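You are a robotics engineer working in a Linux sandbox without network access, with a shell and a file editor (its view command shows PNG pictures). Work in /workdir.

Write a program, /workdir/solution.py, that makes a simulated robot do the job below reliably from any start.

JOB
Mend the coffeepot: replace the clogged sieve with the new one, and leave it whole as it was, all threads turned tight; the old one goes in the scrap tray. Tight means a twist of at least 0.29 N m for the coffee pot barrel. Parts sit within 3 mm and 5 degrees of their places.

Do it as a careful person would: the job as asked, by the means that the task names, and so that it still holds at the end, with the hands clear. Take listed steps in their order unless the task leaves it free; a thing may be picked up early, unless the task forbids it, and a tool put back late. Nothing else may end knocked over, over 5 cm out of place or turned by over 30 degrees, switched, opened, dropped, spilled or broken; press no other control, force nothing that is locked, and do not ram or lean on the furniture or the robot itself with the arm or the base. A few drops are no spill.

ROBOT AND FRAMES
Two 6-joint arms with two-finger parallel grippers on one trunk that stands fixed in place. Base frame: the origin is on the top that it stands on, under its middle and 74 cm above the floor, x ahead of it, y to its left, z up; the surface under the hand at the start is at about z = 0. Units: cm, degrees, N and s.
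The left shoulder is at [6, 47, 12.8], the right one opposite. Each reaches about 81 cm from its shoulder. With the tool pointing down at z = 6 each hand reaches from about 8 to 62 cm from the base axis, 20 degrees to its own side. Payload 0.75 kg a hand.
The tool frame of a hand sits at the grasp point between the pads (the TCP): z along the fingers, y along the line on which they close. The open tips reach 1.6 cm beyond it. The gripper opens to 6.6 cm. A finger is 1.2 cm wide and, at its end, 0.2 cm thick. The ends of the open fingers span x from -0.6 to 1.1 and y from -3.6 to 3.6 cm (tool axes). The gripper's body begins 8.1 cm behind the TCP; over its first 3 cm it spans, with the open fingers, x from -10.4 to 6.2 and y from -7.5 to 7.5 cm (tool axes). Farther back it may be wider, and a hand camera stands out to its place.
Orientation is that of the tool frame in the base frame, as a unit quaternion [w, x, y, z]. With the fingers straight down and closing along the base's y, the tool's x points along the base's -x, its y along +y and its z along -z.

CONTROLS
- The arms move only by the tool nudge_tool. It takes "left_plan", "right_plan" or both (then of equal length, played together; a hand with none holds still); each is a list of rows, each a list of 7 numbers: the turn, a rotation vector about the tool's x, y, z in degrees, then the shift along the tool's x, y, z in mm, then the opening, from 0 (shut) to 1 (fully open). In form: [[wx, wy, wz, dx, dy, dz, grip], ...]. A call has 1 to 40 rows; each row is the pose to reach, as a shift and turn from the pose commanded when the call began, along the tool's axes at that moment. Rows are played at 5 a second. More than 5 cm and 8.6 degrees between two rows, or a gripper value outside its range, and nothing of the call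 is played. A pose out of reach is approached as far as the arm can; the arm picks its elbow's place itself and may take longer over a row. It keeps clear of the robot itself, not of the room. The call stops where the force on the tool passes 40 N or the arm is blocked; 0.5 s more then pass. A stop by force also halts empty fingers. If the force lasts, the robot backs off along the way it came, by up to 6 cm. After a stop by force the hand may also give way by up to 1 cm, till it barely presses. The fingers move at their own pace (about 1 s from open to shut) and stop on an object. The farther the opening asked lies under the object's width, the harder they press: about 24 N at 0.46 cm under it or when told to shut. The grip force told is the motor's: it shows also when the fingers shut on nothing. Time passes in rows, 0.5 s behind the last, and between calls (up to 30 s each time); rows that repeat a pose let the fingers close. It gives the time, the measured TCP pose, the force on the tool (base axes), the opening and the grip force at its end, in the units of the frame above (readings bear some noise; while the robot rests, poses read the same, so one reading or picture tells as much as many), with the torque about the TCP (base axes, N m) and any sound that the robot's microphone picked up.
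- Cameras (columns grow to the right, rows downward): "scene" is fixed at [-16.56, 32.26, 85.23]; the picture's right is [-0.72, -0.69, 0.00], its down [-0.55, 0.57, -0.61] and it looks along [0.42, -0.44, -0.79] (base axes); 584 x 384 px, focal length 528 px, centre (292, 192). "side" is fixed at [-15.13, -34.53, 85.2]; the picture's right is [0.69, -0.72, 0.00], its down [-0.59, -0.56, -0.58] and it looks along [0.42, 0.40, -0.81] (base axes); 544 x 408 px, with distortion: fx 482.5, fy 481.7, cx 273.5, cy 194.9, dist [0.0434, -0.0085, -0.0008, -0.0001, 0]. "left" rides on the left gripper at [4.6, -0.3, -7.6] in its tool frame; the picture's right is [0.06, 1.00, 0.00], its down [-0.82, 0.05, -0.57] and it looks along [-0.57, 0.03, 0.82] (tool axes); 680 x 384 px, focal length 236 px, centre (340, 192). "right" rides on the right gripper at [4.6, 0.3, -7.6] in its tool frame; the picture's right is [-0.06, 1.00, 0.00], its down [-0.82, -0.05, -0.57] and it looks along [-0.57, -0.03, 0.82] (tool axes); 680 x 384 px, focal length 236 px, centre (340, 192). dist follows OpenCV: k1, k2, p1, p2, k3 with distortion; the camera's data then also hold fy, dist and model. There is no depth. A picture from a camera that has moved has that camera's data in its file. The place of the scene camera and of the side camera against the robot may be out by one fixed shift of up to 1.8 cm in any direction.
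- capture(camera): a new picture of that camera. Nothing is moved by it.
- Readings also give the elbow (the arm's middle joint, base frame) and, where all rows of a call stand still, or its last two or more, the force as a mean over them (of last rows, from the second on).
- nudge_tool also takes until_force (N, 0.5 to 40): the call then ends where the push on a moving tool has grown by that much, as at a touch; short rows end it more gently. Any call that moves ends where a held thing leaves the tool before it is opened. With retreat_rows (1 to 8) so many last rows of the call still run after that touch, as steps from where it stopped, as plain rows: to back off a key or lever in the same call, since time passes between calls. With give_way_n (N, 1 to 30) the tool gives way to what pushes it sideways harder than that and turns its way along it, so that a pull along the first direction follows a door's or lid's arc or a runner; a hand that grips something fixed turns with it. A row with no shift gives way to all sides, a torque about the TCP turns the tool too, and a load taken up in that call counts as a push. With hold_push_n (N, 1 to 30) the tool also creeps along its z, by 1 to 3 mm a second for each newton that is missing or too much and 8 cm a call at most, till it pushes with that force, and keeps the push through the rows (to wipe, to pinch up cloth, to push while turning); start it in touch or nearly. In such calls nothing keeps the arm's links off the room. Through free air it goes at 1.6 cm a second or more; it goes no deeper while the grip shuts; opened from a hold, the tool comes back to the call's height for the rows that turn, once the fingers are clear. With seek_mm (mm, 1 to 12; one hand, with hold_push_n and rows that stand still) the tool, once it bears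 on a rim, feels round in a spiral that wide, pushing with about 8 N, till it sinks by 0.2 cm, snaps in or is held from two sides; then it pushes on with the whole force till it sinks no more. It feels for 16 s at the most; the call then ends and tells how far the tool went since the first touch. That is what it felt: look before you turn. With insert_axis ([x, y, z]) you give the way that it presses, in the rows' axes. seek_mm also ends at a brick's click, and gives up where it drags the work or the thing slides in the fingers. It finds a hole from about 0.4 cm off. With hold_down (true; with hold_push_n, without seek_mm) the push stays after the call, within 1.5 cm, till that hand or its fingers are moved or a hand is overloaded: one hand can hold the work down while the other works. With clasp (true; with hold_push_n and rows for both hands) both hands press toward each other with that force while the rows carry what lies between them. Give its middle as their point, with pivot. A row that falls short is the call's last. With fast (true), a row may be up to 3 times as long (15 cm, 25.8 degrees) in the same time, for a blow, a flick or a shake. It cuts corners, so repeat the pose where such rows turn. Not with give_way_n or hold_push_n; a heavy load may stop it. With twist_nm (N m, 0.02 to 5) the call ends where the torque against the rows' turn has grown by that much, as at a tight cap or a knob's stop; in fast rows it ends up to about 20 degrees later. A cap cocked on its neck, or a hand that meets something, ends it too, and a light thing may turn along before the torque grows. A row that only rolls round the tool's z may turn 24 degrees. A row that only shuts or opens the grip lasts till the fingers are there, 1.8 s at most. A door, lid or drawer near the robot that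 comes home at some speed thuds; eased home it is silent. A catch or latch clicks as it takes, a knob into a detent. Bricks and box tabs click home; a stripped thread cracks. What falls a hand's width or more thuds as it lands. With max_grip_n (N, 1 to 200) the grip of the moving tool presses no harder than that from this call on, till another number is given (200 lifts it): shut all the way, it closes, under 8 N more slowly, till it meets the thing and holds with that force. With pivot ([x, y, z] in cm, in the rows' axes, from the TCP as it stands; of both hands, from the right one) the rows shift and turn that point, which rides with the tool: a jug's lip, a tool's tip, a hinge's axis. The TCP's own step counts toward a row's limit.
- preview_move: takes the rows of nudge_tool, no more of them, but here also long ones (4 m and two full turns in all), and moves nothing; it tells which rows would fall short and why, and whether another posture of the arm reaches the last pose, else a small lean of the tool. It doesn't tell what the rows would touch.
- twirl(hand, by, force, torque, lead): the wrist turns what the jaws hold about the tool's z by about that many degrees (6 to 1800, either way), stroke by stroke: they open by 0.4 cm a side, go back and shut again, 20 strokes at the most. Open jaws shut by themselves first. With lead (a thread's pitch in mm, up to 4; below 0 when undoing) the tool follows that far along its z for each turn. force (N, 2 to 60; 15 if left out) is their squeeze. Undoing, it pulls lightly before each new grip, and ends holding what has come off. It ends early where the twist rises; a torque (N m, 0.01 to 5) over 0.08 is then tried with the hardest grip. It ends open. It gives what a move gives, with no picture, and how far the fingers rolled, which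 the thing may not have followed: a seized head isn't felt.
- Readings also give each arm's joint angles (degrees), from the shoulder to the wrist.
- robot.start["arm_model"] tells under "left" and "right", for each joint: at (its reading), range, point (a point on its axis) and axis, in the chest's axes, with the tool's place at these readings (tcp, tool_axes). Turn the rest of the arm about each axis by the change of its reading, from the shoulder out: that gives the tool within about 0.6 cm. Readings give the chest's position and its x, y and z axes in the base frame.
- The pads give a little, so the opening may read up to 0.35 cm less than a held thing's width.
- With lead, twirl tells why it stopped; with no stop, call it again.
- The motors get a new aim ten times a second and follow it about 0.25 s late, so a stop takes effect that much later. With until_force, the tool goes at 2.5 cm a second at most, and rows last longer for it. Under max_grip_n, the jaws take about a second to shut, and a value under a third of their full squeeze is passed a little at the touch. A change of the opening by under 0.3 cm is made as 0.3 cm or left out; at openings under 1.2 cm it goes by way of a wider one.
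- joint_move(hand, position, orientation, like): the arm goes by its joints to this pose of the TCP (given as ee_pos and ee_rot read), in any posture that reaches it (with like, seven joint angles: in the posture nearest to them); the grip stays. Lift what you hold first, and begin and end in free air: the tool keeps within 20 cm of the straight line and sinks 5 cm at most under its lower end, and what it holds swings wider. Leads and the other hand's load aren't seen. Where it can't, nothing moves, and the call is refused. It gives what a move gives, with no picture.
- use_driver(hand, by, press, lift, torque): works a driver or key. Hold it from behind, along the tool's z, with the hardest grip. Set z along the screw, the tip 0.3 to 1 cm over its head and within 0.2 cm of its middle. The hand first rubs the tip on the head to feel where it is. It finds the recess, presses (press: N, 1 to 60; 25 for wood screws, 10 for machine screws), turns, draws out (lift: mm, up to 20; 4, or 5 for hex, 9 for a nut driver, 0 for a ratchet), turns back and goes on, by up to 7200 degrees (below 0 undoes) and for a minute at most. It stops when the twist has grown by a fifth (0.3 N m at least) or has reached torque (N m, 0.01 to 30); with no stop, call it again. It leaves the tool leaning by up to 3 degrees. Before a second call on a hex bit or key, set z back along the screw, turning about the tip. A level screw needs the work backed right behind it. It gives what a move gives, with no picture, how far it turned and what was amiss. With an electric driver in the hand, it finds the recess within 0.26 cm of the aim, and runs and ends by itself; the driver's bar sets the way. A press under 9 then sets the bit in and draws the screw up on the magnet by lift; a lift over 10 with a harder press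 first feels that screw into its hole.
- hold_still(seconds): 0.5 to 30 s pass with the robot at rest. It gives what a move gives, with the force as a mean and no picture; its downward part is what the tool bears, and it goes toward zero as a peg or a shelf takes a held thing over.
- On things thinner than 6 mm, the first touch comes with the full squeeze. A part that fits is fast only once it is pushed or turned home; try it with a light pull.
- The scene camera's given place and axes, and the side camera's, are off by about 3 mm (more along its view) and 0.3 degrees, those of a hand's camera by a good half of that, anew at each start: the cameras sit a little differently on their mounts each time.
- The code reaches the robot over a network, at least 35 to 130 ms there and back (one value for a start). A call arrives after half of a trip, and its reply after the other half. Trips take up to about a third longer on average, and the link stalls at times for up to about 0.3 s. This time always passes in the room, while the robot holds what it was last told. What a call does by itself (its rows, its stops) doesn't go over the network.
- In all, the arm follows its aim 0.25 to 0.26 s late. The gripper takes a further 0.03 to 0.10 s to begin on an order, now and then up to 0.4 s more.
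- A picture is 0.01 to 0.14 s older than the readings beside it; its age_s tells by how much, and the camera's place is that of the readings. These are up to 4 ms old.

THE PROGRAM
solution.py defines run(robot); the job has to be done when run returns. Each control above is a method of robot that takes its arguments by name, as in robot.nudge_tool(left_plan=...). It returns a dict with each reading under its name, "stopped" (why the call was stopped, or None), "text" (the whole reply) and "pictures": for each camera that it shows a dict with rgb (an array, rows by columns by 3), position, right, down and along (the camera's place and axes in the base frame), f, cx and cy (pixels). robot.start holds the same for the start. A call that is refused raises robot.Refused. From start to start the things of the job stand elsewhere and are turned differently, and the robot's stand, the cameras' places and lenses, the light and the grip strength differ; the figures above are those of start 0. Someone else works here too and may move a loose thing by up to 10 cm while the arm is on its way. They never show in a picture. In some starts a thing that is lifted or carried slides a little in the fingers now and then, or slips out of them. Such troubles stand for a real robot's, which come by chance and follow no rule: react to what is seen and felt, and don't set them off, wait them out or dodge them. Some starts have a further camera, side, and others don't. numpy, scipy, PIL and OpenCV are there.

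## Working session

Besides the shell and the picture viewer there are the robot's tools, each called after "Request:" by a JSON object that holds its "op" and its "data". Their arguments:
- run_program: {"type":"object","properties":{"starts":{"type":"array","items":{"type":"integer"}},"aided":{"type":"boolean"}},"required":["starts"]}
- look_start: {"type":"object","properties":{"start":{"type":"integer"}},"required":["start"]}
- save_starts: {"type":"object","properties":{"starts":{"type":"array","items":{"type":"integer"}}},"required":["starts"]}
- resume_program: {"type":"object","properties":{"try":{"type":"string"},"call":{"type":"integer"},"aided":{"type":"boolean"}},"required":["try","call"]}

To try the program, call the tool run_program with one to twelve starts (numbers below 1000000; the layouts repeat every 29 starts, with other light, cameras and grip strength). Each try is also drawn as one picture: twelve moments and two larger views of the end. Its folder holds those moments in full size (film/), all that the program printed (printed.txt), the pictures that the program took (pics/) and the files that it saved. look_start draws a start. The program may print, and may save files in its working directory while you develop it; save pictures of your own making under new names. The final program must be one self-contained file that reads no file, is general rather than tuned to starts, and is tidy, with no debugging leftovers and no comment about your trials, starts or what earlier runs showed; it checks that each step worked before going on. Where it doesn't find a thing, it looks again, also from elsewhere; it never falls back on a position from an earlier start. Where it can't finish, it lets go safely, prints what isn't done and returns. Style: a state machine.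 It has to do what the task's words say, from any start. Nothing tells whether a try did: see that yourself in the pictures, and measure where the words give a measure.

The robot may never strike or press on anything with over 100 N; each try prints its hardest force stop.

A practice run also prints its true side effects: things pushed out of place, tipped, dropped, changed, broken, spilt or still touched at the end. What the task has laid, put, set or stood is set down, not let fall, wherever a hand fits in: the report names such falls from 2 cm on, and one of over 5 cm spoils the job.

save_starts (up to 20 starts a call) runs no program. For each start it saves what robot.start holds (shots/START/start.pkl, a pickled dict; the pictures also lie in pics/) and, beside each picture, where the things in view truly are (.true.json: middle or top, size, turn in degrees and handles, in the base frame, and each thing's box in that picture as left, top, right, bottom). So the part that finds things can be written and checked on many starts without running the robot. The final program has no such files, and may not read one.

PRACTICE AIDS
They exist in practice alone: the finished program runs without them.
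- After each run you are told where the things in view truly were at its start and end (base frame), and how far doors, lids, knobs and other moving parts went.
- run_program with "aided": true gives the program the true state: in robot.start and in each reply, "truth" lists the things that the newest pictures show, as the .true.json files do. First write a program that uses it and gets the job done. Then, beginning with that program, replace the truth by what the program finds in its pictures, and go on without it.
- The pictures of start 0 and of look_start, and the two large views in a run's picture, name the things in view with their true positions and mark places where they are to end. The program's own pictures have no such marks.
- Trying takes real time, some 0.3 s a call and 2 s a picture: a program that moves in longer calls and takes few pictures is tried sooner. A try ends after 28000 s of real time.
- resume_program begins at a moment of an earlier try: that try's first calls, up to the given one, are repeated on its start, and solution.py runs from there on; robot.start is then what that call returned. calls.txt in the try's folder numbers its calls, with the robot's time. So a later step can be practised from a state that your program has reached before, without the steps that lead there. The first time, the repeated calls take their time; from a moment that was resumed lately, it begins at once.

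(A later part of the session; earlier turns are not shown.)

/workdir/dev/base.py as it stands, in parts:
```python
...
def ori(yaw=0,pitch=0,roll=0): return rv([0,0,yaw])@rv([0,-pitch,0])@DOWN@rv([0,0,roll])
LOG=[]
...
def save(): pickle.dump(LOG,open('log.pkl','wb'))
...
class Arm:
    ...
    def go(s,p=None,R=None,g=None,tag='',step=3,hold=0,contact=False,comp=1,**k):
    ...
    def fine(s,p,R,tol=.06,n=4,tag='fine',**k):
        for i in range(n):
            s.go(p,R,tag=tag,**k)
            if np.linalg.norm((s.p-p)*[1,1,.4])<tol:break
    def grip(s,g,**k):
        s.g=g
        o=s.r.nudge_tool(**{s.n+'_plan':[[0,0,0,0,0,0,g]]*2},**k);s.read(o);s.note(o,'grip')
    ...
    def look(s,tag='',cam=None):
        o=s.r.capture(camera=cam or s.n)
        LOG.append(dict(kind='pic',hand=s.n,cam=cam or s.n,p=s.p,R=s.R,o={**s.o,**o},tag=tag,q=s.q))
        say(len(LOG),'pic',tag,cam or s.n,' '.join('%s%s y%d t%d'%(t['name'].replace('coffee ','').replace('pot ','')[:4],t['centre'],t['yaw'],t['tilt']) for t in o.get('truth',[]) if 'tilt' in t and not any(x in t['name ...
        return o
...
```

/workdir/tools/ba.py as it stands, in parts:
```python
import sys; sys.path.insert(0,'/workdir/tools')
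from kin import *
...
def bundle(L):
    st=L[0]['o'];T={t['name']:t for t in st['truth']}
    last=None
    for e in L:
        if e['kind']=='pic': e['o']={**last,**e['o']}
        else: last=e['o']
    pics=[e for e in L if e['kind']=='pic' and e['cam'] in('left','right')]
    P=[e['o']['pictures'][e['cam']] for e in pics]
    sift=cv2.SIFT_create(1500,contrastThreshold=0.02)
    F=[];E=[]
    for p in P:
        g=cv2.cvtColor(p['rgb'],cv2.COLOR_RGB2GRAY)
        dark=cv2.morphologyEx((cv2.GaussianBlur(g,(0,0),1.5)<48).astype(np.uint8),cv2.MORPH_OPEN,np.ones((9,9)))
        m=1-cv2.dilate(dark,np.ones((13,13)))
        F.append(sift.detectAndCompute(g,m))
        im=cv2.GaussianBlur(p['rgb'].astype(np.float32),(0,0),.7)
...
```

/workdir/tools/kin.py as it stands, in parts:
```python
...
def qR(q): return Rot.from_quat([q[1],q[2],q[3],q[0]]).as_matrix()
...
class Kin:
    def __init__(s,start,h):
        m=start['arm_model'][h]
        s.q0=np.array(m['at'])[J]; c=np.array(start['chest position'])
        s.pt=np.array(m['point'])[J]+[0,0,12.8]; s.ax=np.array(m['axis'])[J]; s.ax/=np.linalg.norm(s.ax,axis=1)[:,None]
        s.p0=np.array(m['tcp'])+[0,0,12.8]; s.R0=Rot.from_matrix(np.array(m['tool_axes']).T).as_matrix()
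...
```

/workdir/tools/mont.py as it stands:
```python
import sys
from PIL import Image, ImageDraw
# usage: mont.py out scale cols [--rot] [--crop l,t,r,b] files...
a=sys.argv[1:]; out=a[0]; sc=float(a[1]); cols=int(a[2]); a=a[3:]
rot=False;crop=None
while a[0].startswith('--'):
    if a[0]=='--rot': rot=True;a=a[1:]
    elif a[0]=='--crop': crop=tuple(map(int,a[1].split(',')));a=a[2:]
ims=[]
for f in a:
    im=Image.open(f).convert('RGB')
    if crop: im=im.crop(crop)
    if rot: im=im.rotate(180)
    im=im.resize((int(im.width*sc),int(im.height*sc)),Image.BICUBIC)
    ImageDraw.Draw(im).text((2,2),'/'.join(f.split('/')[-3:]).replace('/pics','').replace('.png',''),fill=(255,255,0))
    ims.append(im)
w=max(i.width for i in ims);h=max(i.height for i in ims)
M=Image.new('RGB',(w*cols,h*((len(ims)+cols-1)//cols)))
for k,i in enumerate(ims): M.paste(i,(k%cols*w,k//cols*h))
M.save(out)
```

```bash
cd /workdir; cut -c1-260 runs/006_start0/out.txt | head -28; ls runs/006_start0/pics/*.png | tr '\n' ' ';  python3 tools/mont.py /tmp/a.png 1.4 4 --rot --crop 190,0,490,384 $(ls runs/006_start0/pics/*.png | tail -n 13 | head -9); python3 tools/mont.py /tmp/b.png 1.3 2 --rot  $(ls runs/006_start0/pics/*.png | tail -n 4)
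```

```text
2 grip l 41.0 p [28.47  4.51 19.95] z [ 0.  -0.2]  F [3.4, -8.4, 0.7] T [-0.03, 0.11, 0.0] w 3.59 0.1  
3 fine l 42.1 p [28.97  4.29 17.42] z [ 0.5 -1. ] err [ 0.27 -0.06  0.82] F [0.3, -1.1, 3.1] T [0.14, 0.06, 0.02] w 3.59 0.1  
4 fine l 42.9 p [28.83  4.5  16.85] z [ 0.  -0.4] err [0.13 0.15 0.25] F [2.2, -2.5, 2.8] T [-0.11, -0.08, -0.03] w 3.59 0.1  
5 fine l 43.7 p [28.55  4.42 16.76] z [-0.1 -0.2] err [-0.15  0.07  0.16] F [-4.4, 9.3, -3.3] T [-0.27, -0.06, -0.02] w 3.59 0.2  
6 pic tamper left jug[28.5,4.1,4.8] y-59 t0 new [32.5,19.5,2.1] y23 t12 tamp[28.4,4.3,12.6] y-59 t0 lid[17.7,17.0,2.3] y-50 t0 barr[28.4,4.4,11.7] y-59 t0 clog[28.4,4.4,9.9] y-59 t0
7 pic side right jug[28.5,4.1,4.8] y-59 t0 new [32.5,19.5,2.1] y23 t12 tamp[28.4,4.3,12.6] y-59 t0 lid[17.7,17.0,2.3] y-50 t0 barr[28.4,4.4,11.7] y-59 t0 clog[28.4,4.4,9.9] y-59 t0
8 grip l 45.3 p [28.53  4.52 16.71] z [-0.2  0.4]  F [-5.4, 12.6, 0.2] T [-0.19, -0.05, -0.02] w 1.85 23.4  
9 pic held left jug[28.5,4.1,4.8] y-59 t0 new [32.5,19.5,2.1] y23 t12 tamp[28.4,4.2,12.6] y-59 t1 lid[17.7,17.0,2.3] y-50 t0 barr[28.4,4.3,11.7] y-59 t0 clog[28.4,4.3,9.9] y-59 t0
10  l 48.4 p [28.67  4.49 24.41] z [-0.  -0.1] err [-0.03  0.14 -0.09] F [-8.5, 13.8, -8.7] T [-0.18, -0.16, 0.0] w 1.85 24.3  
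11 pic held left jug[28.5,4.1,4.8] y-59 t0 new [32.5,19.5,2.1] y23 t12 tamp[28.6,4.1,20.3] y-59 t0 lid[17.7,17.0,2.3] y-50 t0 barr[28.4,4.4,11.7] y-59 t0 clog[28.4,4.4,9.9] y-59 t0
12 pic side right jug[28.5,4.1,4.8] y-59 t0 new [32.5,19.5,2.1] y23 t12 tamp[28.6,4.1,20.3] y-59 t0 lid[17.7,17.0,2.3] y-50 t0 barr[28.4,4.4,11.7] y-59 t0 clog[28.4,4.4,9.9] y-59 t0
13  l 51.0 p [16.25 26.24 24.17] z [ 0.3 -1.2] err [0.25 0.24 0.17] F [4.3, -5.9, 3.1] T [-0.21, -0.17, -0.03] w 1.85 24.5  
14 fine l 52.6 p [15.54 26.15 10.48] z [0.1 0.1] err [-0.46  0.15 -0.02] F [1.2, 0.6, 3.9] T [0.17, 0.13, 0.02] w 1.85 24.1  
15 fine l 53.4 p [15.77 26.2  10.17] z [-0.4  0.4] err [-0.23  0.2  -0.33] F [-3.7, 5.6, -1.7] T [0.0, -0.04, 0.01] w 1.85 23.8  
16 pic held left jug[28.5,4.1,4.8] y-59 t0 new [32.5,19.5,2.1] y23 t12 tamp[16.0,26.0,6.5] y-60 t1 lid[17.7,17.0,2.3] y-50 t0 barr[28.4,4.4,11.7] y-59 t0
17  l 55.8 p [15.85 26.13  8.42] z [-0.3  0.3] err [-0.15  0.13  0.92] F [0.8, -0.4, -0.7] T [-0.36, -0.07, 0.01] w 1.85 23.9 stopped in row 8 (left hand): the force on the tool changed by as much as was asked; the commanded pose now lies on the row's line, as
18 grip l 57.0 p [15.85 26.17  8.42] z [-0.4  0.4]  F [0.0, -2.3, -0.6] T [-0.26, -0.02, 0.04] w 3.66 0.1  
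19  l 58.2 p [15.89 26.28 15.02] z [0.1 0.3] err [-0.11  0.28  0.02] F [0.0, -1.1, -5.7] T [-0.2, -0.01, 0.06] w 3.66 0.1  
20 grip l 59.5 p [15.88 26.27 15.19] z [0.1 0.3]  F [-0.7, 0.3, -5.1] T [-0.25, -0.08, 0.03] w 6.55 0.0  
21 pic tamper on table left jug[28.5,4.1,4.8] y-59 t0 new [32.5,19.5,2.1] y23 t12 tamp[16.0,25.9,4.8] y-59 t0 lid[17.7,17.0,2.3] y-50 t0 barr[28.4,4.4,11.7] y-59 t0
22  l 61.0 p [16.04 25.92 24.05] z [-0.2  0.4] err [ 0.04 -0.08  0.05] F [-1.3, 6.5, -6.2] T [-0.19, -0.1, -0.06] w 6.55 0.1  
23 fine l 63.3 p [28.65  4.27 21.58] z [-0.4  1. ] err [-0.05 -0.08 -0.42] F [-6.7, 13.8, -6.2] T [-0.19, -0.01, -0.05] w 6.55 0.1  
24 fine l 64.1 p [28.77  4.15 21.44] z [-0.3  0.7] err [ 0.07 -0.2  -0.56] F [5.9, -12.3, 4.5] T [0.23, 0.02, -0.02] w 6.55 0.1  
25 pic barrel left jug[28.5,4.1,4.8] y-59 t0 new [32.5,19.5,2.1] y23 t12 tamp[16.0,25.9,4.8] y-59 t0 lid[17.7,17.0,2.3] y-50 t0 barr[28.4,4.4,11.7] y-59 t0 clog[28.4,4.4,9.9] y-59 t0
26 fine l 65.2 p [28.88  4.35 17.38] z [-0.2  0.1] err [ 0.18  0.   -0.12] F [6.5, -14.7, 3.6] T [0.24, 0.04, 0.03] w 6.55 0.1  
27 fine l 66.0 p [28.73  4.4  17.42] z [ 0.3 -0.2] err [ 0.03  0.05 -0.08] F [7.6, -13.5, 2.2] T [0.19, 0.16, -0.01] w 6.55 0.1  
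28 pic barrel left jug[28.5,4.1,4.8] y-59 t0 new [32.5,19.5,2.1] y23 t12 tamp[16.0,25.9,4.8] y-59 t0 lid[17.7,17.0,2.3] y-50 t0 barr[28.4,4.4,11.7] y-59 t0 clog[28.4,4.4,9.9] y-59 t0
29  l 67.5 p [25.89 14.09 24.21] z [ 0.3 -0.7] err [-0.11  0.09  0.21] F [3.8, -9.9, 3.2] T [-0.21, -0.2, 0.02] w 6.55 0.0  
runs/006_start0/pics/057_left.png runs/006_start0/pics/058_right.png runs/006_start0/pics/061_left.png runs/006_start0/pics/063_left.png runs/006_start0/pics/064_right.png runs/006_start0/pics/069_left.png runs/006_start0/pics/075_left.png runs/006_start0/pics/080_left.png runs/006_start0/pics/083_left.png runs/006_start0/pics/090_left.png runs/006_start0/pics/092_left.png runs/006_start0/pics/095_left.png runs/006_start0/pics/097_left.png 
```

View /tmp/a.png

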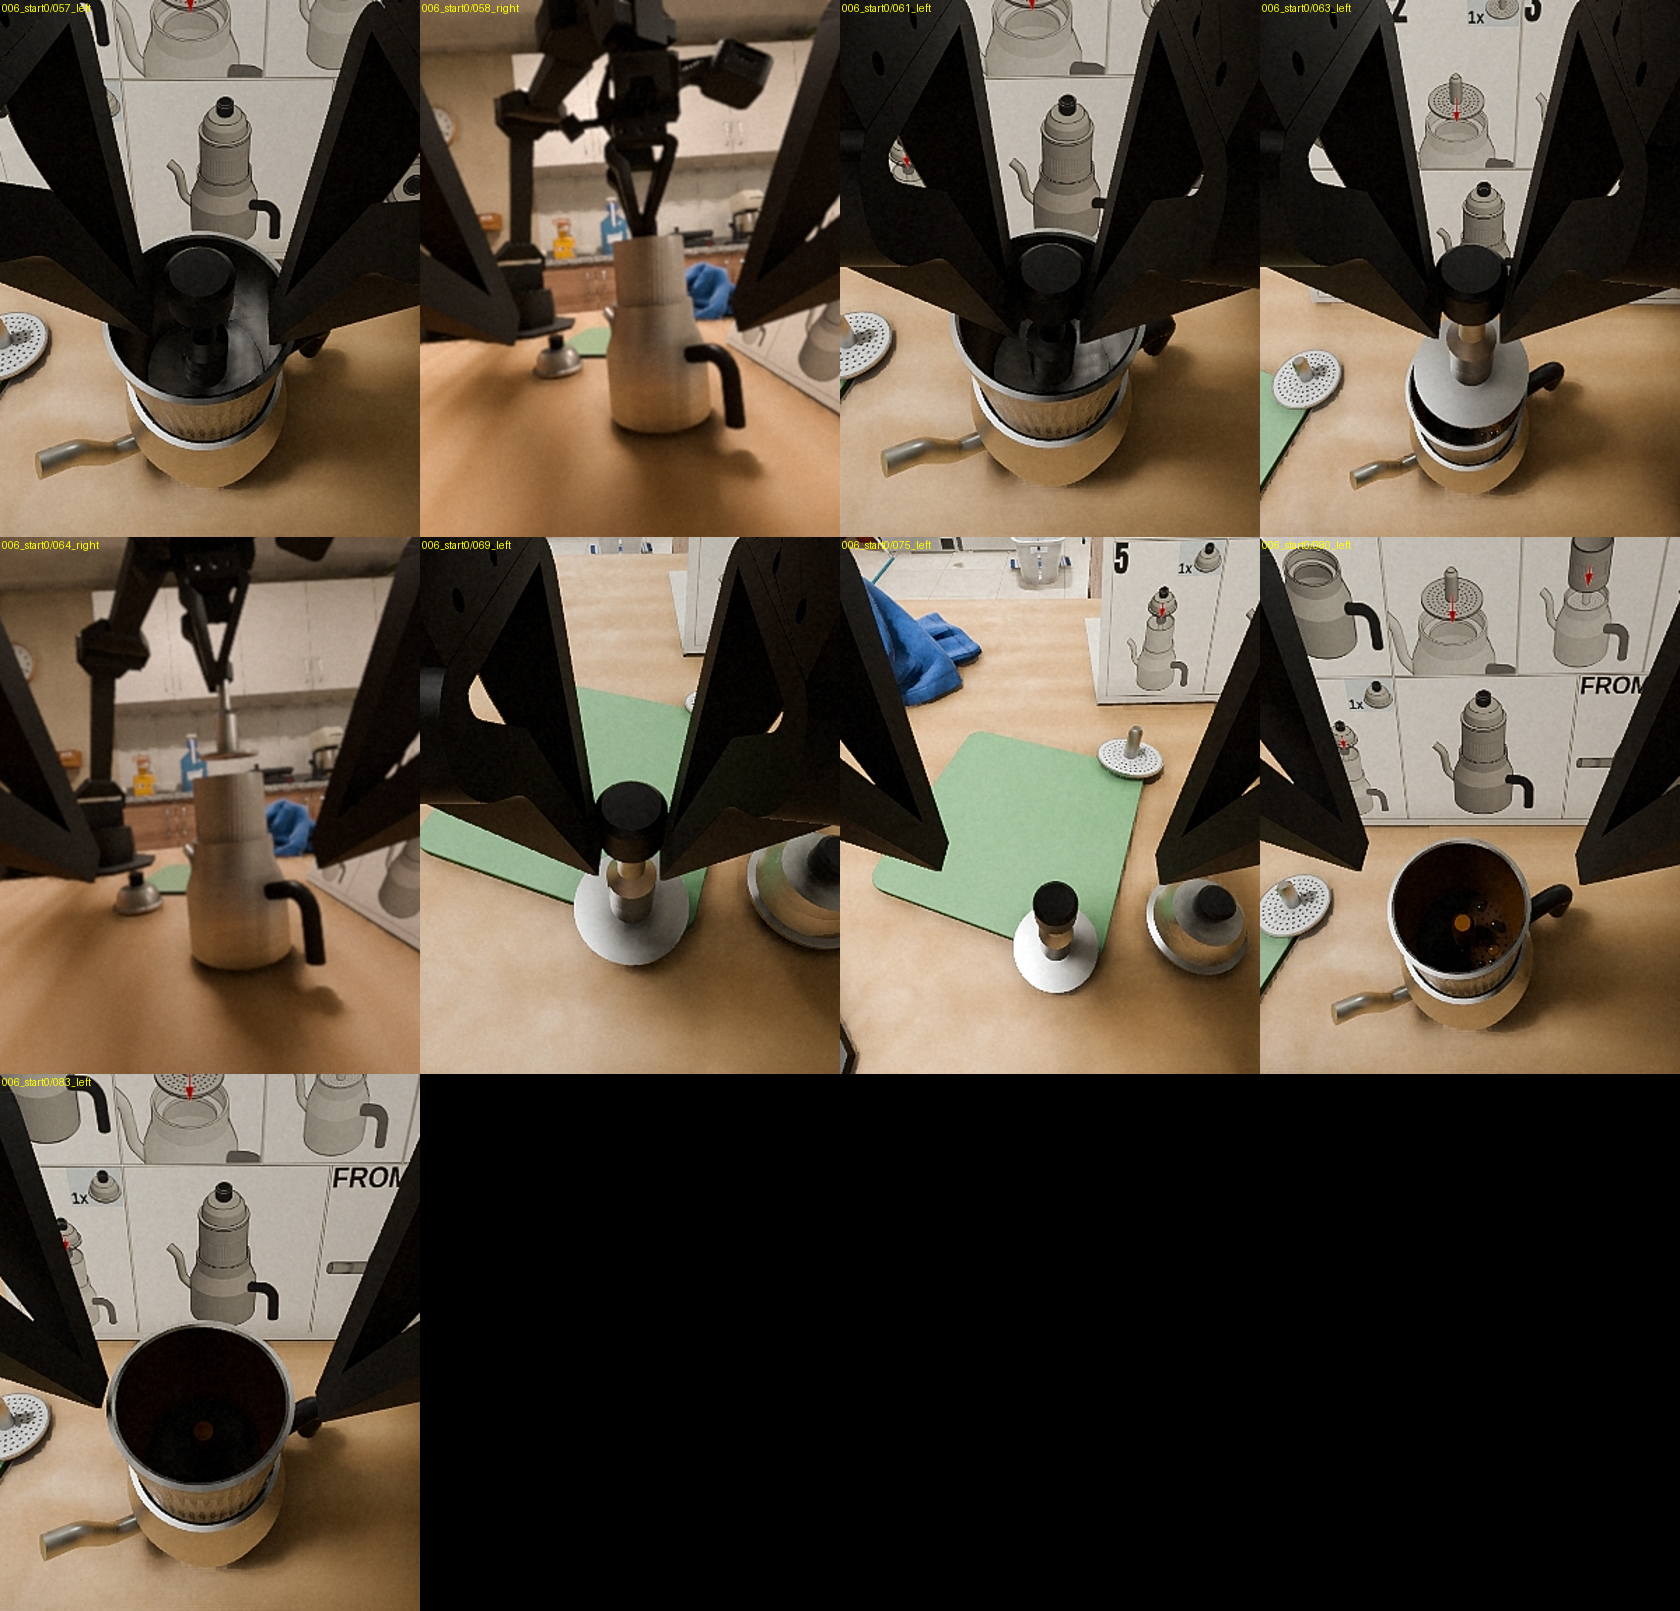

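View /tmp/b.png

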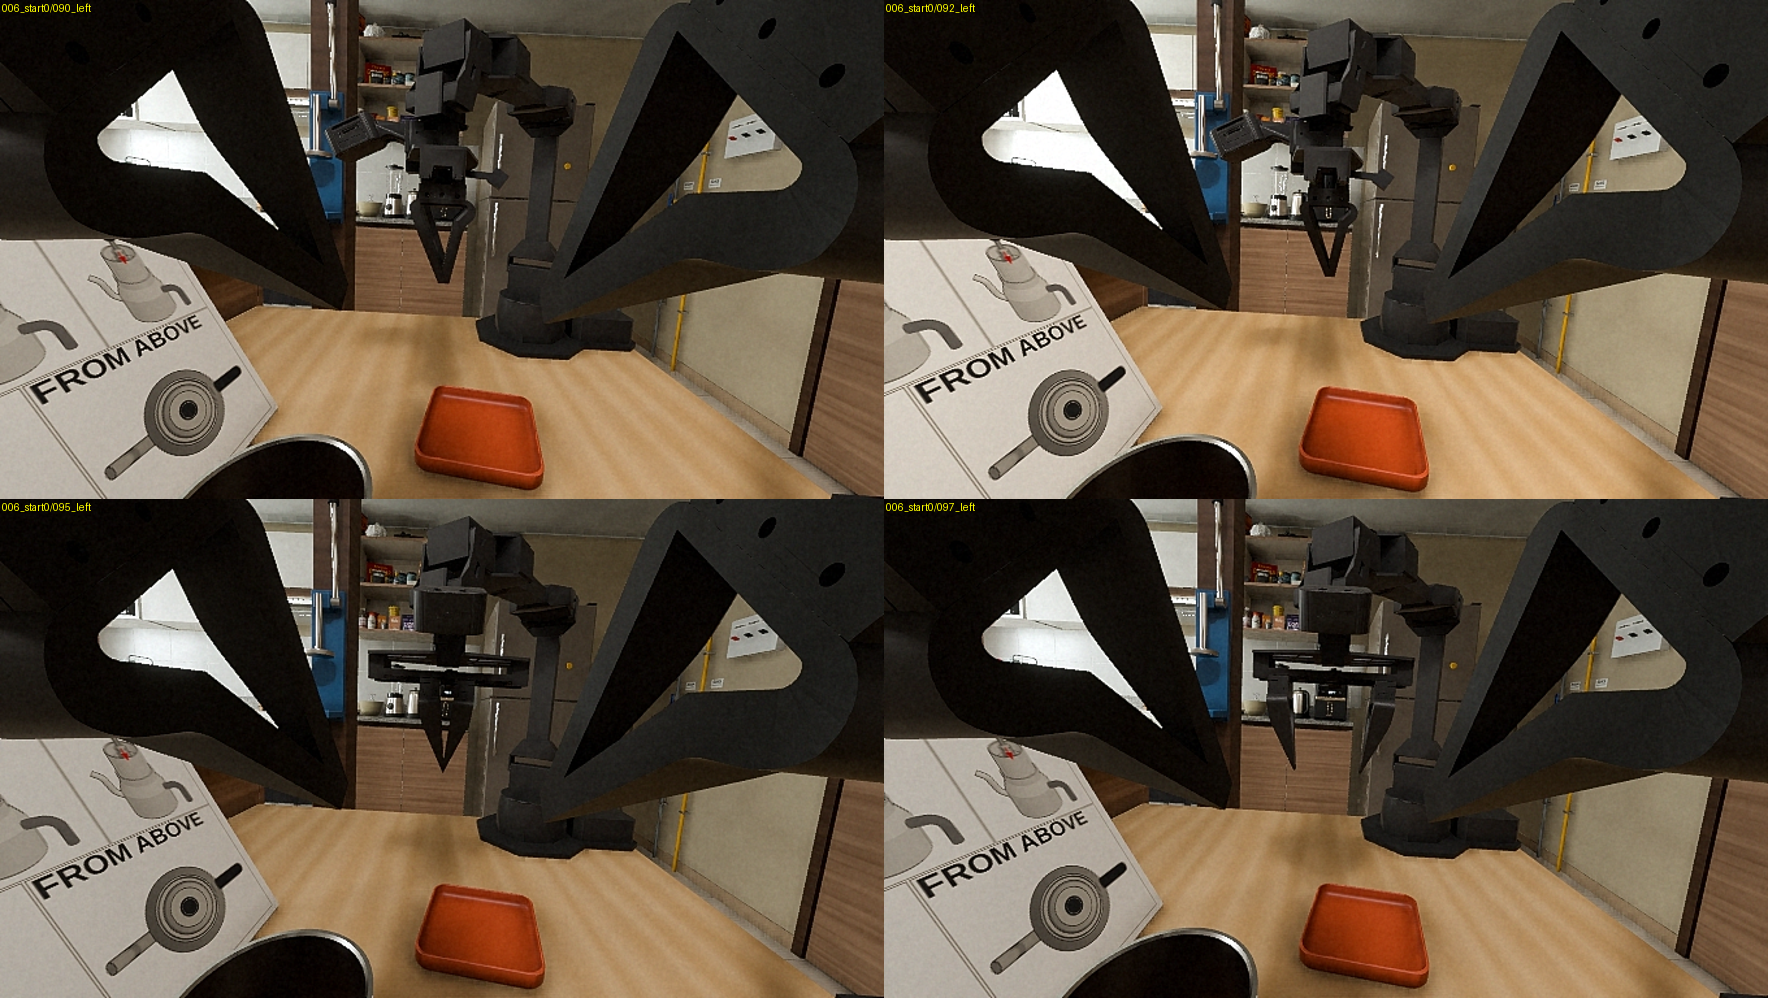

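```bash
cd /workdir; cat > tools/geo.py <<'EOF'
import sys; sys.path.insert(0,'/workdir/tools')
from kin import *
import cv2
np.set_printoptions(precision=2,suppress=True,linewidth=200)
def load(run): return pickle.load(open(f'/workdir/runs/{run}/log.pkl','rb'))
def pics(run): return {i+1:e for i,e in enumerate(load(run)) if e['kind']=='pic'}
def cam(e):
    h=e['cam'];p=e['o']['pictures'][h]
    Rc=Rot.from_matrix(np.stack([p['right'],p['down'],p['along']],1)).as_matrix()
    Rm=qR(e['o'][h+'_ee_rot']);pm=np.array(e['o'][h+'_ee_pos'])
    D=e['R']@Rm.T
    return e['p']+D@(p['position']-pm),D@Rc,p['f'],p['rgb']
def proj(c,P):
    q=(np.asarray(P)-c[0])@c[1];return q[...,:2]/q[...,2:]*c[2]+[339.5,191.5]
def rect(c,o,u,v,ur,vr_,s=40,gamma=1):
    a=np.arange(ur[0],ur[1],1/s);b=np.arange(vr_[1],vr_[0],-1/s)
    P=np.array(o)+a[None,:,None]*np.array(u)+b[:,None,None]*np.array(v)
    m=proj(c,P).astype(np.float32);im=cv2.remap(c[3],m[...,0],m[...,1],cv2.INTER_CUBIC)
    im=((im/255)**gamma*255).astype(np.uint8)
    ov=im.copy()
    for x in range(int(np.ceil(ur[0])),int(ur[1])+1):
        X=int((x-ur[0])*s);cv2.line(ov,(X,0),(X,len(b)),(0,255,255),1);cv2.putText(im,str(x),(X+2,12),0,.4,(255,255,0))
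    for y in range(int(np.ceil(vr_[0])),int(vr_[1])+1):
        Y=int((vr_[1]-y)*s);cv2.line(ov,(0,Y),(len(a),Y),(0,255,255),1);cv2.putText(im,str(y),(2,Y-2),0,.4,(255,255,0))
    return cv2.addWeighted(im,.75,ov,.25,0)
def show(ims,f='/tmp/a.png',cols=9):
    h=max(i.shape[0] for i in ims);rows=[]
    for k in range(0,len(ims),cols):
        rows.append(np.hstack([np.pad(i,((0,h-i.shape[0]),(0,0),(0,0))) for i in ims[k:k+cols]]))
    w=max(r.shape[1] for r in rows)
    cv2.imwrite(f,np.vstack([np.pad(r,((0,0),(0,w-r.shape[1]),(0,0))) for r in rows])[...,::-1])
EOF
cat > /tmp/g.py <<'EOF'
from geo import *
P=pics('005_start0');P6=pics('006_start0')
a=np.radians(-59);u=[np.cos(a),np.sin(a),0]
show([rect(cam(P[20]),[28.4,4.35,0],u,[0,0,1],(-1,11),(-1,11),50),rect(cam(P[20]),[28.4,4.35,0],[1,0,0],[0,0,1],(-5,5),(-1,25),36),rect(cam(P6[12]),[28.4,4.35,0],[1,0,0],[0,0,1],(-5,5),(8,28),46)])
EOF
PYTHONPATH=tools python3 /tmp/g.py
```

```text
Traceback (most recent call last):
  File "/tmp/g.py", line 1, in <module>
    from geo import *
  File "/workdir/tools/geo.py", line 3, in <module>
    import cv2
ModuleNotFoundError: No module named 'cv2'
```

View /tmp/a.png

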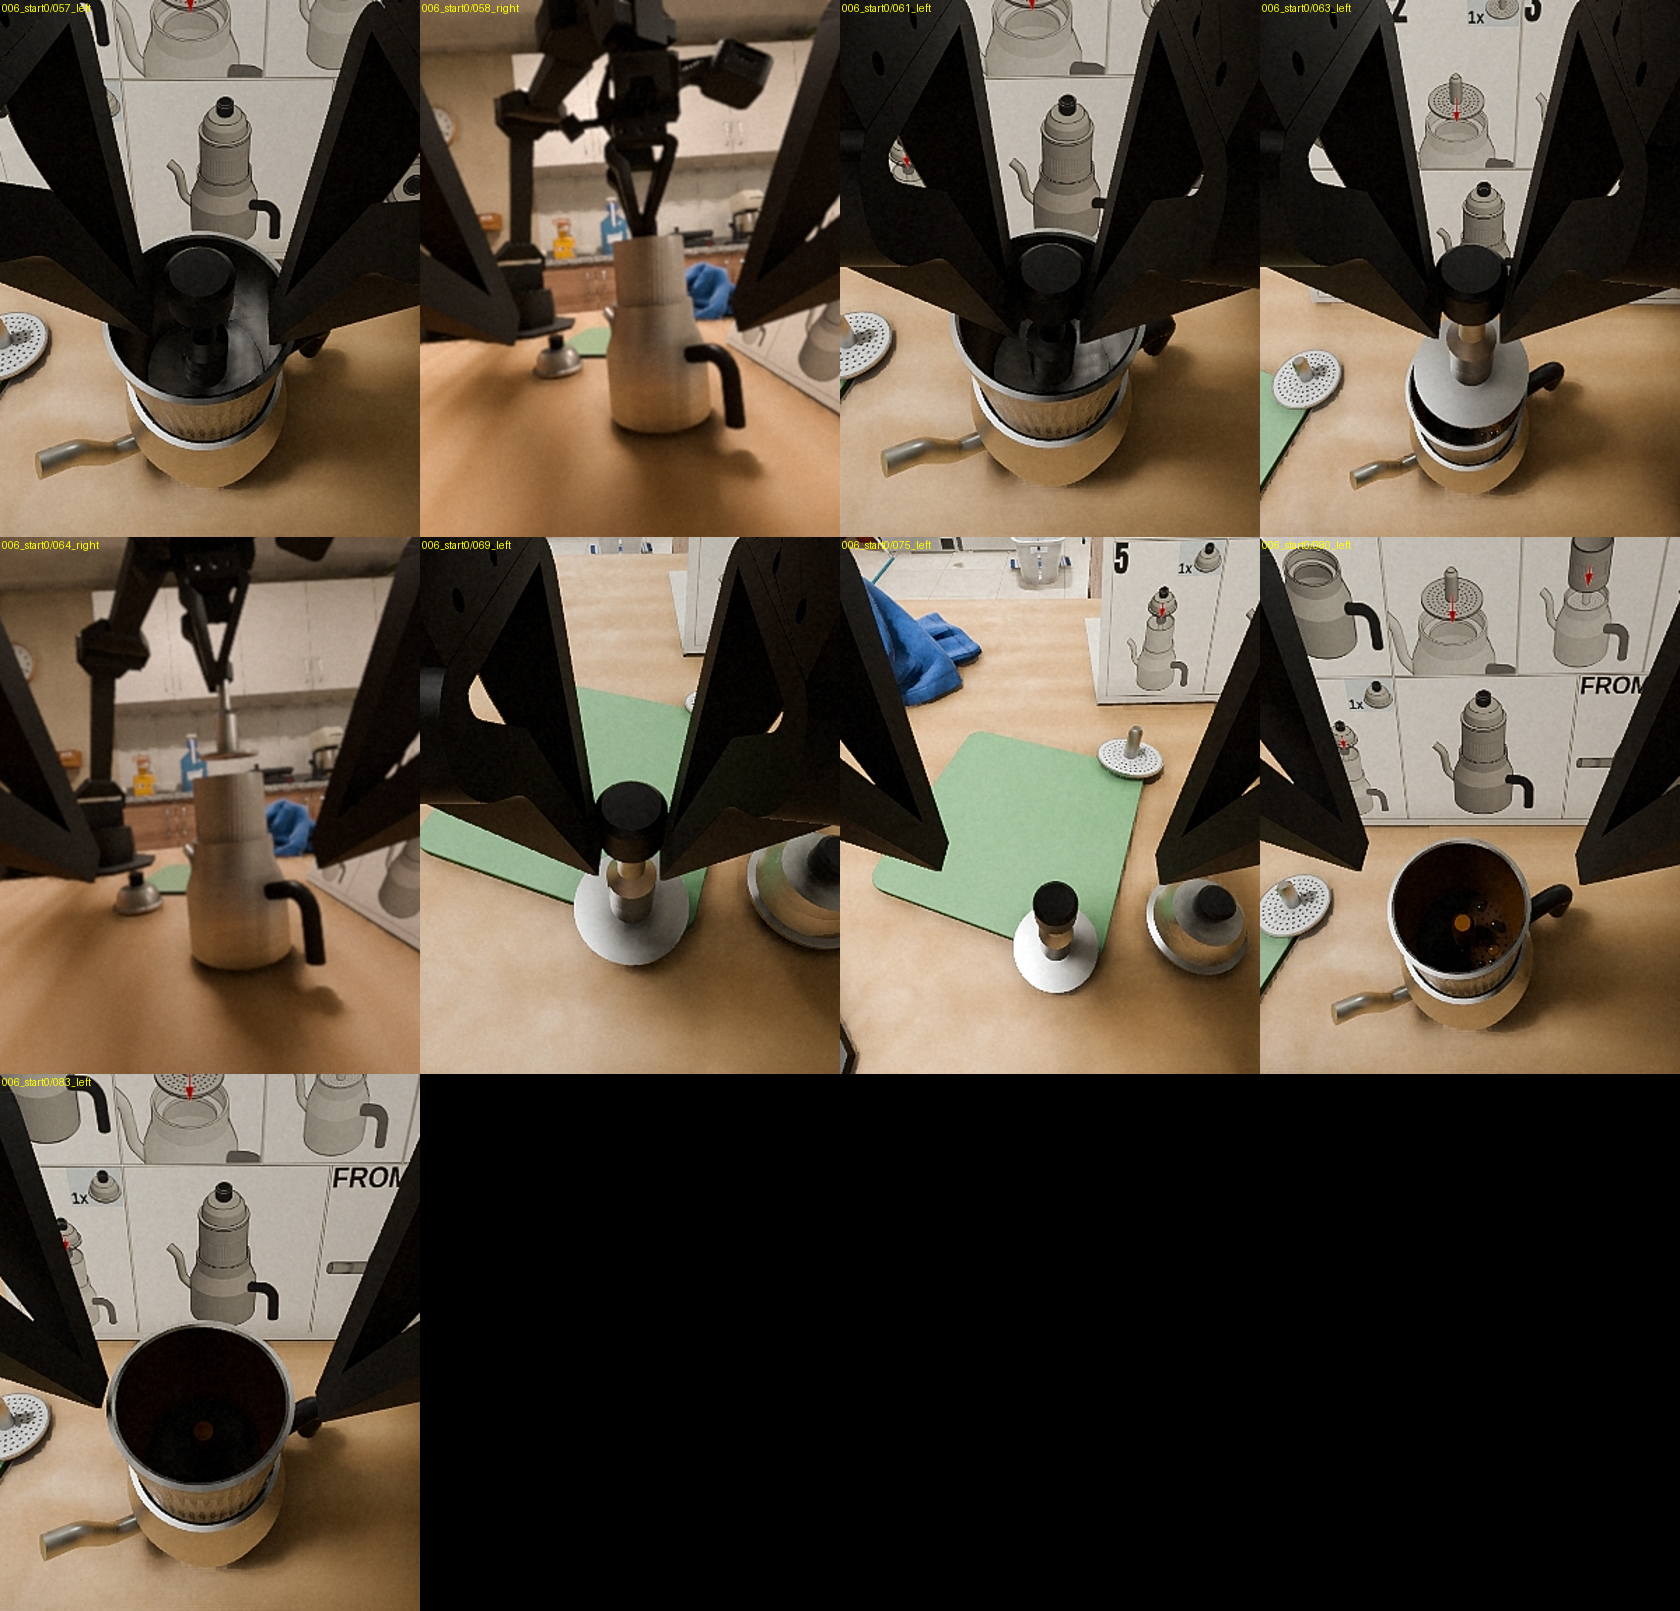

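```bash
cd /workdir; echo $PYTHONPATH; cat > py <<'EOF'
#!/bin/bash
PYTHONPATH=$PYTHONPATH:/workdir/tools:/workdir exec python3 "$@"
EOF
chmod +x py; ./py /tmp/g.py
```

```text
(no output)
```

View /tmp/a.png

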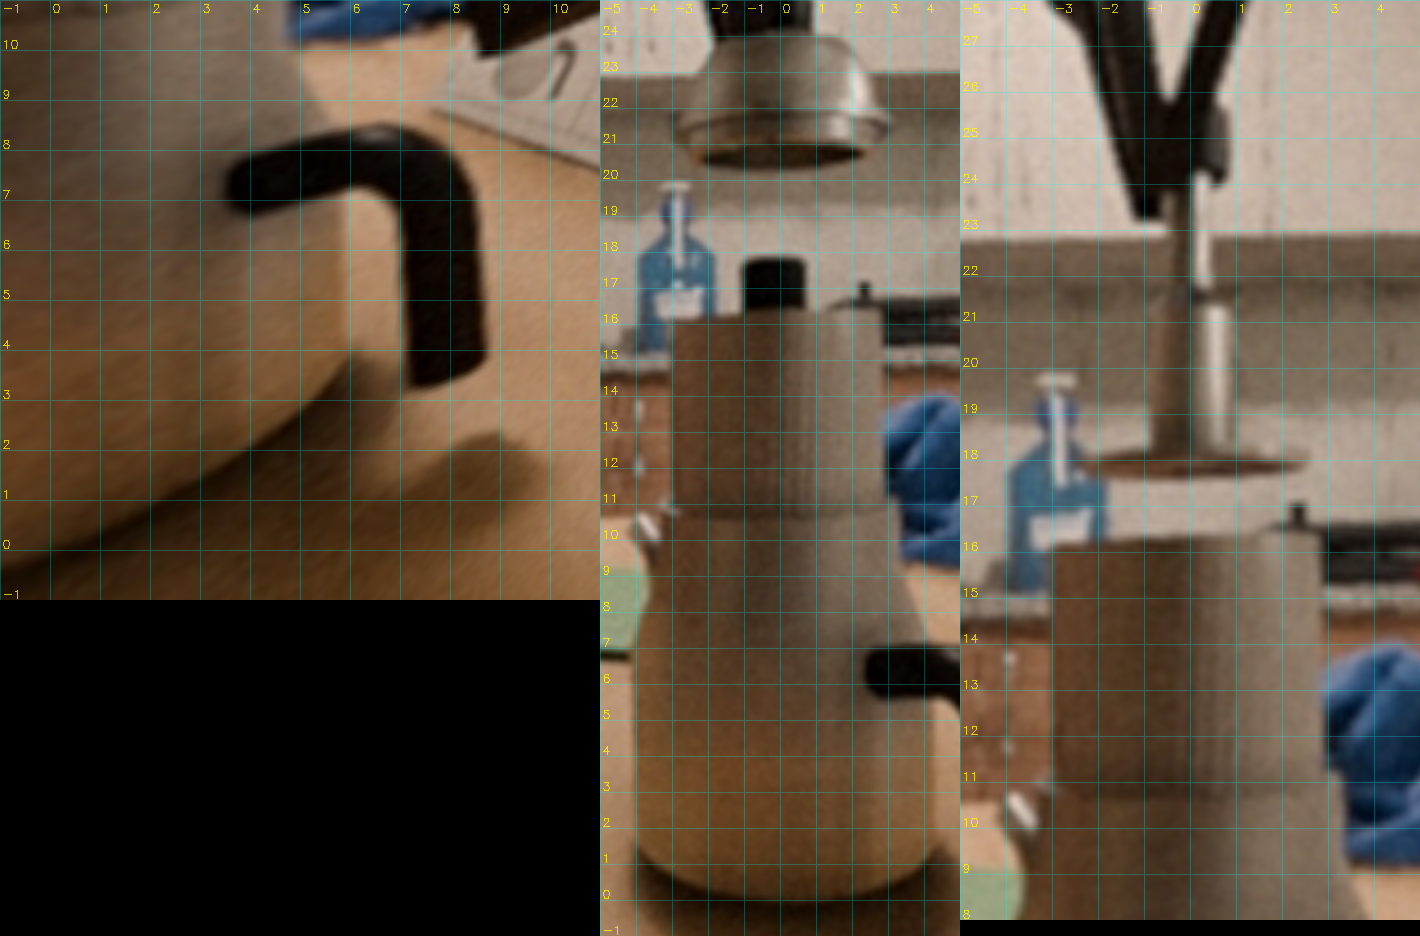

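```bash
cd /workdir; cat > /tmp/g.py <<'EOF'
from geo import *
P6=pics('006_start0');P5=pics('005_start0')
ims=[]
for e in (P6[21],P5[26],P6[16]):
    c=cam(e);w=e['o']['left_width']
    Rt=e['R'];pos=Rt.T@(c[0]-e['p']);print(w,pos,(Rt.T@c[1]).T)
    for sg in(-1,1):
        ims.append(rect(c,e['p']+Rt[:,1]*sg*w/2,Rt[:,0],-Rt[:,2],(-2.5,2.5),(-2.6,3),60,.45))
show(ims,cols=6)
EOF
./py /tmp/g.py; python3 tools/mont.py /tmp/b.png 5 2 --crop 310,120,380,230 --rot runs/006_start0/pics/092_left.png runs/006_start0/pics/095_left.png
```

```text
6.55 [ 4.65 -0.31 -7.57] [[ 0.06  1.    0.  ]
 [-0.82  0.05 -0.58]
 [-0.57  0.03  0.82]]
3.63 [ 4.66 -0.31 -7.6 ] [[ 0.06  1.   -0.  ]
 [-0.82  0.05 -0.58]
 [-0.57  0.03  0.82]]
1.85 [ 4.67 -0.36 -7.65] [[ 0.06  1.    0.  ]
 [-0.82  0.05 -0.58]
 [-0.57  0.03  0.82]]
```

View /tmp/a.png

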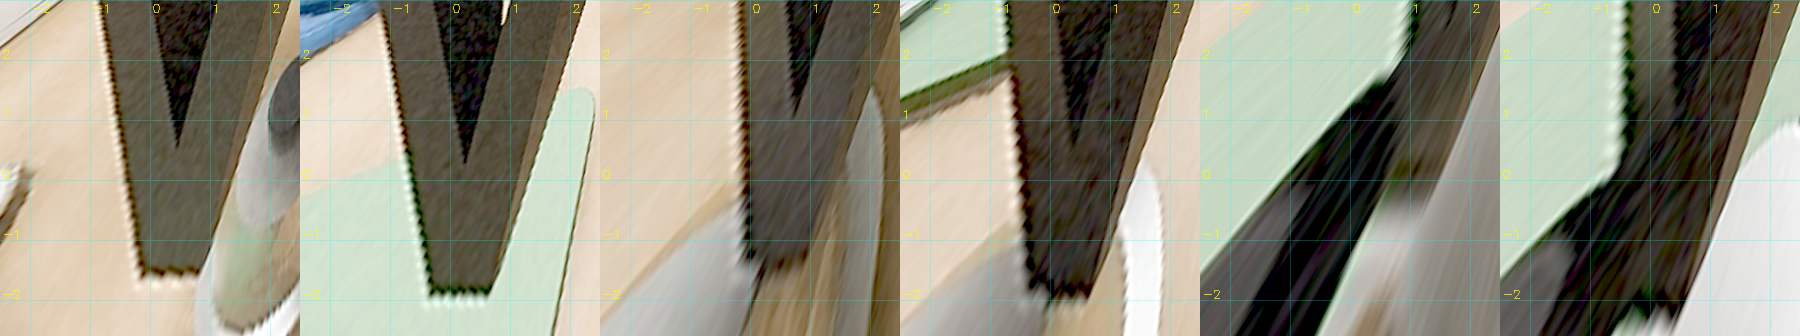

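```bash
cd /workdir; tail -2 runs/006_start0/calls.txt; cat > dev/e4.py <<'EOF'
def run(robot):
    LOG.append(dict(kind='start',o=robot.start))
    L=Arm(robot,'left',[-1.3,-1.25,.1,2.1,-.15,2.2]);R=Arm(robot,'right',[.2,1,-2.3,-2.1,4.3,-.3])
    try:
        c=np.array([28.4,4.35,0]);Z=np.array([0,0,1.]);D=ori();X=np.array([.3,0,0])
        a=np.radians(-59);u=np.array([np.cos(a),np.sin(a),0]);H=ori(121,58)
        g=c+u*7.1+Z*6.8
        R.go(g-H[:,2]*8,H);R.fine(g-H[:,2]*4,H,n=2);R.look('handle');R.grip(.55)
        R.fine(g,H,n=3,comp=.8);R.look('handle')
        L.go([23,5,24],D);L.look('hold')
        R.grip(0);L.look('held');R.look('held')
        L.fine(c+Z*18,D,n=3,comp=.8);L.look('barrel')
    finally: save()
EOF
cat dev/base.py dev/e4.py > solution.py
```

```text
82 84.4 s capture
83 88.5 s nudge_tool
```

Request:
{"op": "resume_program", "data": {"try": "runs/006_start0", "call": 83, "aided": true}}

```text
start 0: the program ran to its end; ended at 103 s after 18 calls; force stops 0; side effects: pasado jug is still touched; picture: runs/007_start0/film.png
truly, at the start (base frame, cm): coffee pot jug middle [28.5, 4.3, 4.8], turned -59.0 degrees; new sieve middle [32.5, 19.5, 2.1], turned 23.0 degrees; coffee pot lid middle [28.3, 4.5, 16.5], turned -59.0 degrees; coffee pot barrel middle [28.3, 4.5, 11.7], turned -59.0 degrees; pasado scrap top [18.8, -17.8, 0.4], turned -98.0 degrees; coffee pot leaflet middle [50.7, 1.4, 13.3], turned -88.0 degrees; coffee pot board middle [25.3, 28.9, 0.4], turned -107.0 degrees; scrap tray middle [18.8, -17.8, 0.9], turned -98.0 degrees; blue school t-shirt middle [45.0, 47.4, 3.2], its own corners (two of the hem, then the upper outer ends) [[37.1, 46.9, 0.1], [44.3, 47.8, 0.1], [50.0, 37.6, 0.1], [39.5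, 55.1, 0.1]], the middle of its top edge [53.4, 45.2, 0.5], 20% lying open
truly, at the end (base frame, cm): coffee pot jug middle [28.8, 4.2, 4.8], turned -60.0 degrees; new sieve middle [32.5, 19.5, 2.1], turned 23.0 degrees; coffee tamper middle [16.0, 25.9, 4.8], turned -59.0 degrees; coffee pot lid middle [17.7, 17.0, 2.3], turned -50.0 degrees; coffee pot barrel middle [28.6, 4.5, 11.7], turned -60.0 degrees; clogged sieve middle [28.6, 4.5, 9.9], turned -60.0 degrees; pasado scrap top [18.8, -17.8, 0.4], turned -98.0 degrees; coffee pot leaflet middle [50.7, 1.4, 13.3], turned -88.0 degrees; scrap tray middle [18.8, -17.8, 0.9], turned -98.0 degrees; coffee pot board middle [25.3, 28.9, 0.4], turned -107.0 degrees; kitchen timer middle [75.0, 1.0, 17.7], turned 0.0 degrees
truly, parts that move: dial turns from 0 (shut) to 355 (open) degrees: 0 at the start, 0 to 0 on the way, 0 at the end
```

```bash
cd /workdir; cut -c1-260 runs/007_start0/out.txt;  python3 tools/mont.py /tmp/a.png 1.4 3 --rot --crop 160,0,520,300 $(ls runs/007_start0/pics/*.png)
```

```text
2  r 91.3 p [35.64 -7.55 11.41] z [-25.   41.7] err [0.09 0.   0.37] F [-10.6, -5.6, 0.8] T [-0.11, -0.16, -0.12] w 6.59 0.0  
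3 fine r 92.3 p [33.64 -4.67  9.12] z [-25.2  41.6] err [-0.17 -0.02  0.2 ] F [2.7, 0.4, 4.3] T [-0.02, 0.1, 0.21] w 6.59 0.0  
4 fine r 93.1 p [33.72 -4.56  8.74] z [-25.3  41.6] err [-0.08  0.08 -0.18] F [-10.4, -7.8, 1.9] T [-0.04, 0.04, 0.18] w 6.59 0.1  
5 pic handle right jug[28.5,4.1,4.8] y-59 t0 new [32.5,19.5,2.1] y23 t12 tamp[16.0,25.9,4.8] y-59 t0 lid[17.7,17.0,2.3] y-50 t0 barr[28.4,4.4,11.7] y-59 t0 clog[28.4,4.4,9.9] y-59 t0 kitc[75.0,1.0,17.7] y0 t0
6 grip r 94.6 p [33.88 -4.52  8.85] z [-25.1  41.7]  F [-9.2, -6.3, 1.9] T [0.11, 0.17, 0.07] w 3.59 0.0  
7 fine r 95.6 p [31.82 -1.61  6.74] z [-25.3  41.7] err [-0.24  0.12 -0.06] F [-8.8, -8.4, 3.2] T [-0.02, 0.09, 0.22] w 3.59 0.0  
8 fine r 96.3 p [32.02 -1.58  6.82] z [-25.   41.7] err [-0.04  0.16  0.02] F [-3.4, -2.7, -1.9] T [0.06, 0.02, 0.01] w 3.59 0.1  
9 fine r 97.1 p [32.08 -1.66  6.75] z [-25.   41.6] err [ 0.02  0.08 -0.05] F [5.6, 6.2, -0.5] T [-0.02, -0.02, -0.07] w 3.59 0.0  
10 pic handle right jug[28.5,4.1,4.8] y-59 t0 new [32.5,19.5,2.1] y23 t12 tamp[16.0,25.9,4.8] y-59 t0 lid[17.7,17.0,2.3] y-50 t0 barr[28.4,4.4,11.7] y-59 t0 clog[28.4,4.4,9.9] y-59 t0 kitc[75.0,1.0,17.7] y0 t0
11  l 98.6 p [23.26  4.88 23.58] z [-0.5  0.8] err [ 0.26 -0.12 -0.42] F [-4.1, 12.7, -7.1] T [-0.24, -0.03, -0.04] w 6.55 0.1  
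12 pic hold left jug[28.5,4.1,4.8] y-59 t0 new [32.5,19.5,2.1] y23 t12 tamp[16.0,25.9,4.8] y-59 t0 lid[17.7,17.0,2.3] y-50 t0 barr[28.4,4.4,11.7] y-59 t0 clog[28.4,4.4,9.9] y-59 t0 kitc[75.0,1.0,17.7] y0 t0
13 grip r 100.1 p [32.   -1.8   6.61] z [-25.1  41.4]  F [3.0, 4.2, 0.9] T [0.06, -0.09, -0.11] w 1.18 24.1  
14 pic held left jug[28.8,4.2,4.8] y-60 t1 new [32.5,19.5,2.1] y23 t12 tamp[16.0,25.9,4.8] y-59 t0 lid[17.7,17.0,2.3] y-50 t0 barr[28.7,4.5,11.7] y-60 t0 clog[28.7,4.5,9.9] y-60 t1 kitc[75.0,1.0,17.7] y0 t0
15 pic held right jug[28.8,4.2,4.8] y-60 t0 new [32.5,19.5,2.1] y23 t12 tamp[16.0,25.9,4.8] y-59 t0 lid[17.7,17.0,2.3] y-50 t0 barr[28.7,4.5,11.7] y-60 t0 clog[28.7,4.5,9.9] y-60 t0 kitc[75.0,1.0,17.7] y0 t0
16 fine l 101.5 p [28.49  3.98 17.66] z [-0.3  1.1] err [ 0.09 -0.37 -0.34] F [-2.0, 1.3, 2.3] T [0.19, 0.21, 0.02] w 6.55 0.1  
17 fine l 102.4 p [28.51  4.09 17.09] z [-0.3  0. ] err [ 0.11 -0.26 -0.91] F [5.3, -14.2, 9.0] T [0.38, 0.16, 0.0] w 6.47 0.0  
18 fine l 103.2 p [28.49  4.35 17.11] z [-0.4  0.7] err [ 0.09  0.   -0.89] F [3.0, -6.5, -0.8] T [-0.29, -0.01, -0.06] w 6.55 0.1  
19 pic barrel left jug[28.8,4.2,4.8] y-60 t0 new [32.5,19.5,2.1] y23 t12 tamp[16.0,25.9,4.8] y-59 t0 lid[17.7,17.0,2.3] y-50 t0 barr[28.6,4.5,11.7] y-60 t0 clog[28.6,4.5,9.9] y-60 t0 kitc[75.0,1.0,17.7] y0 t0
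```

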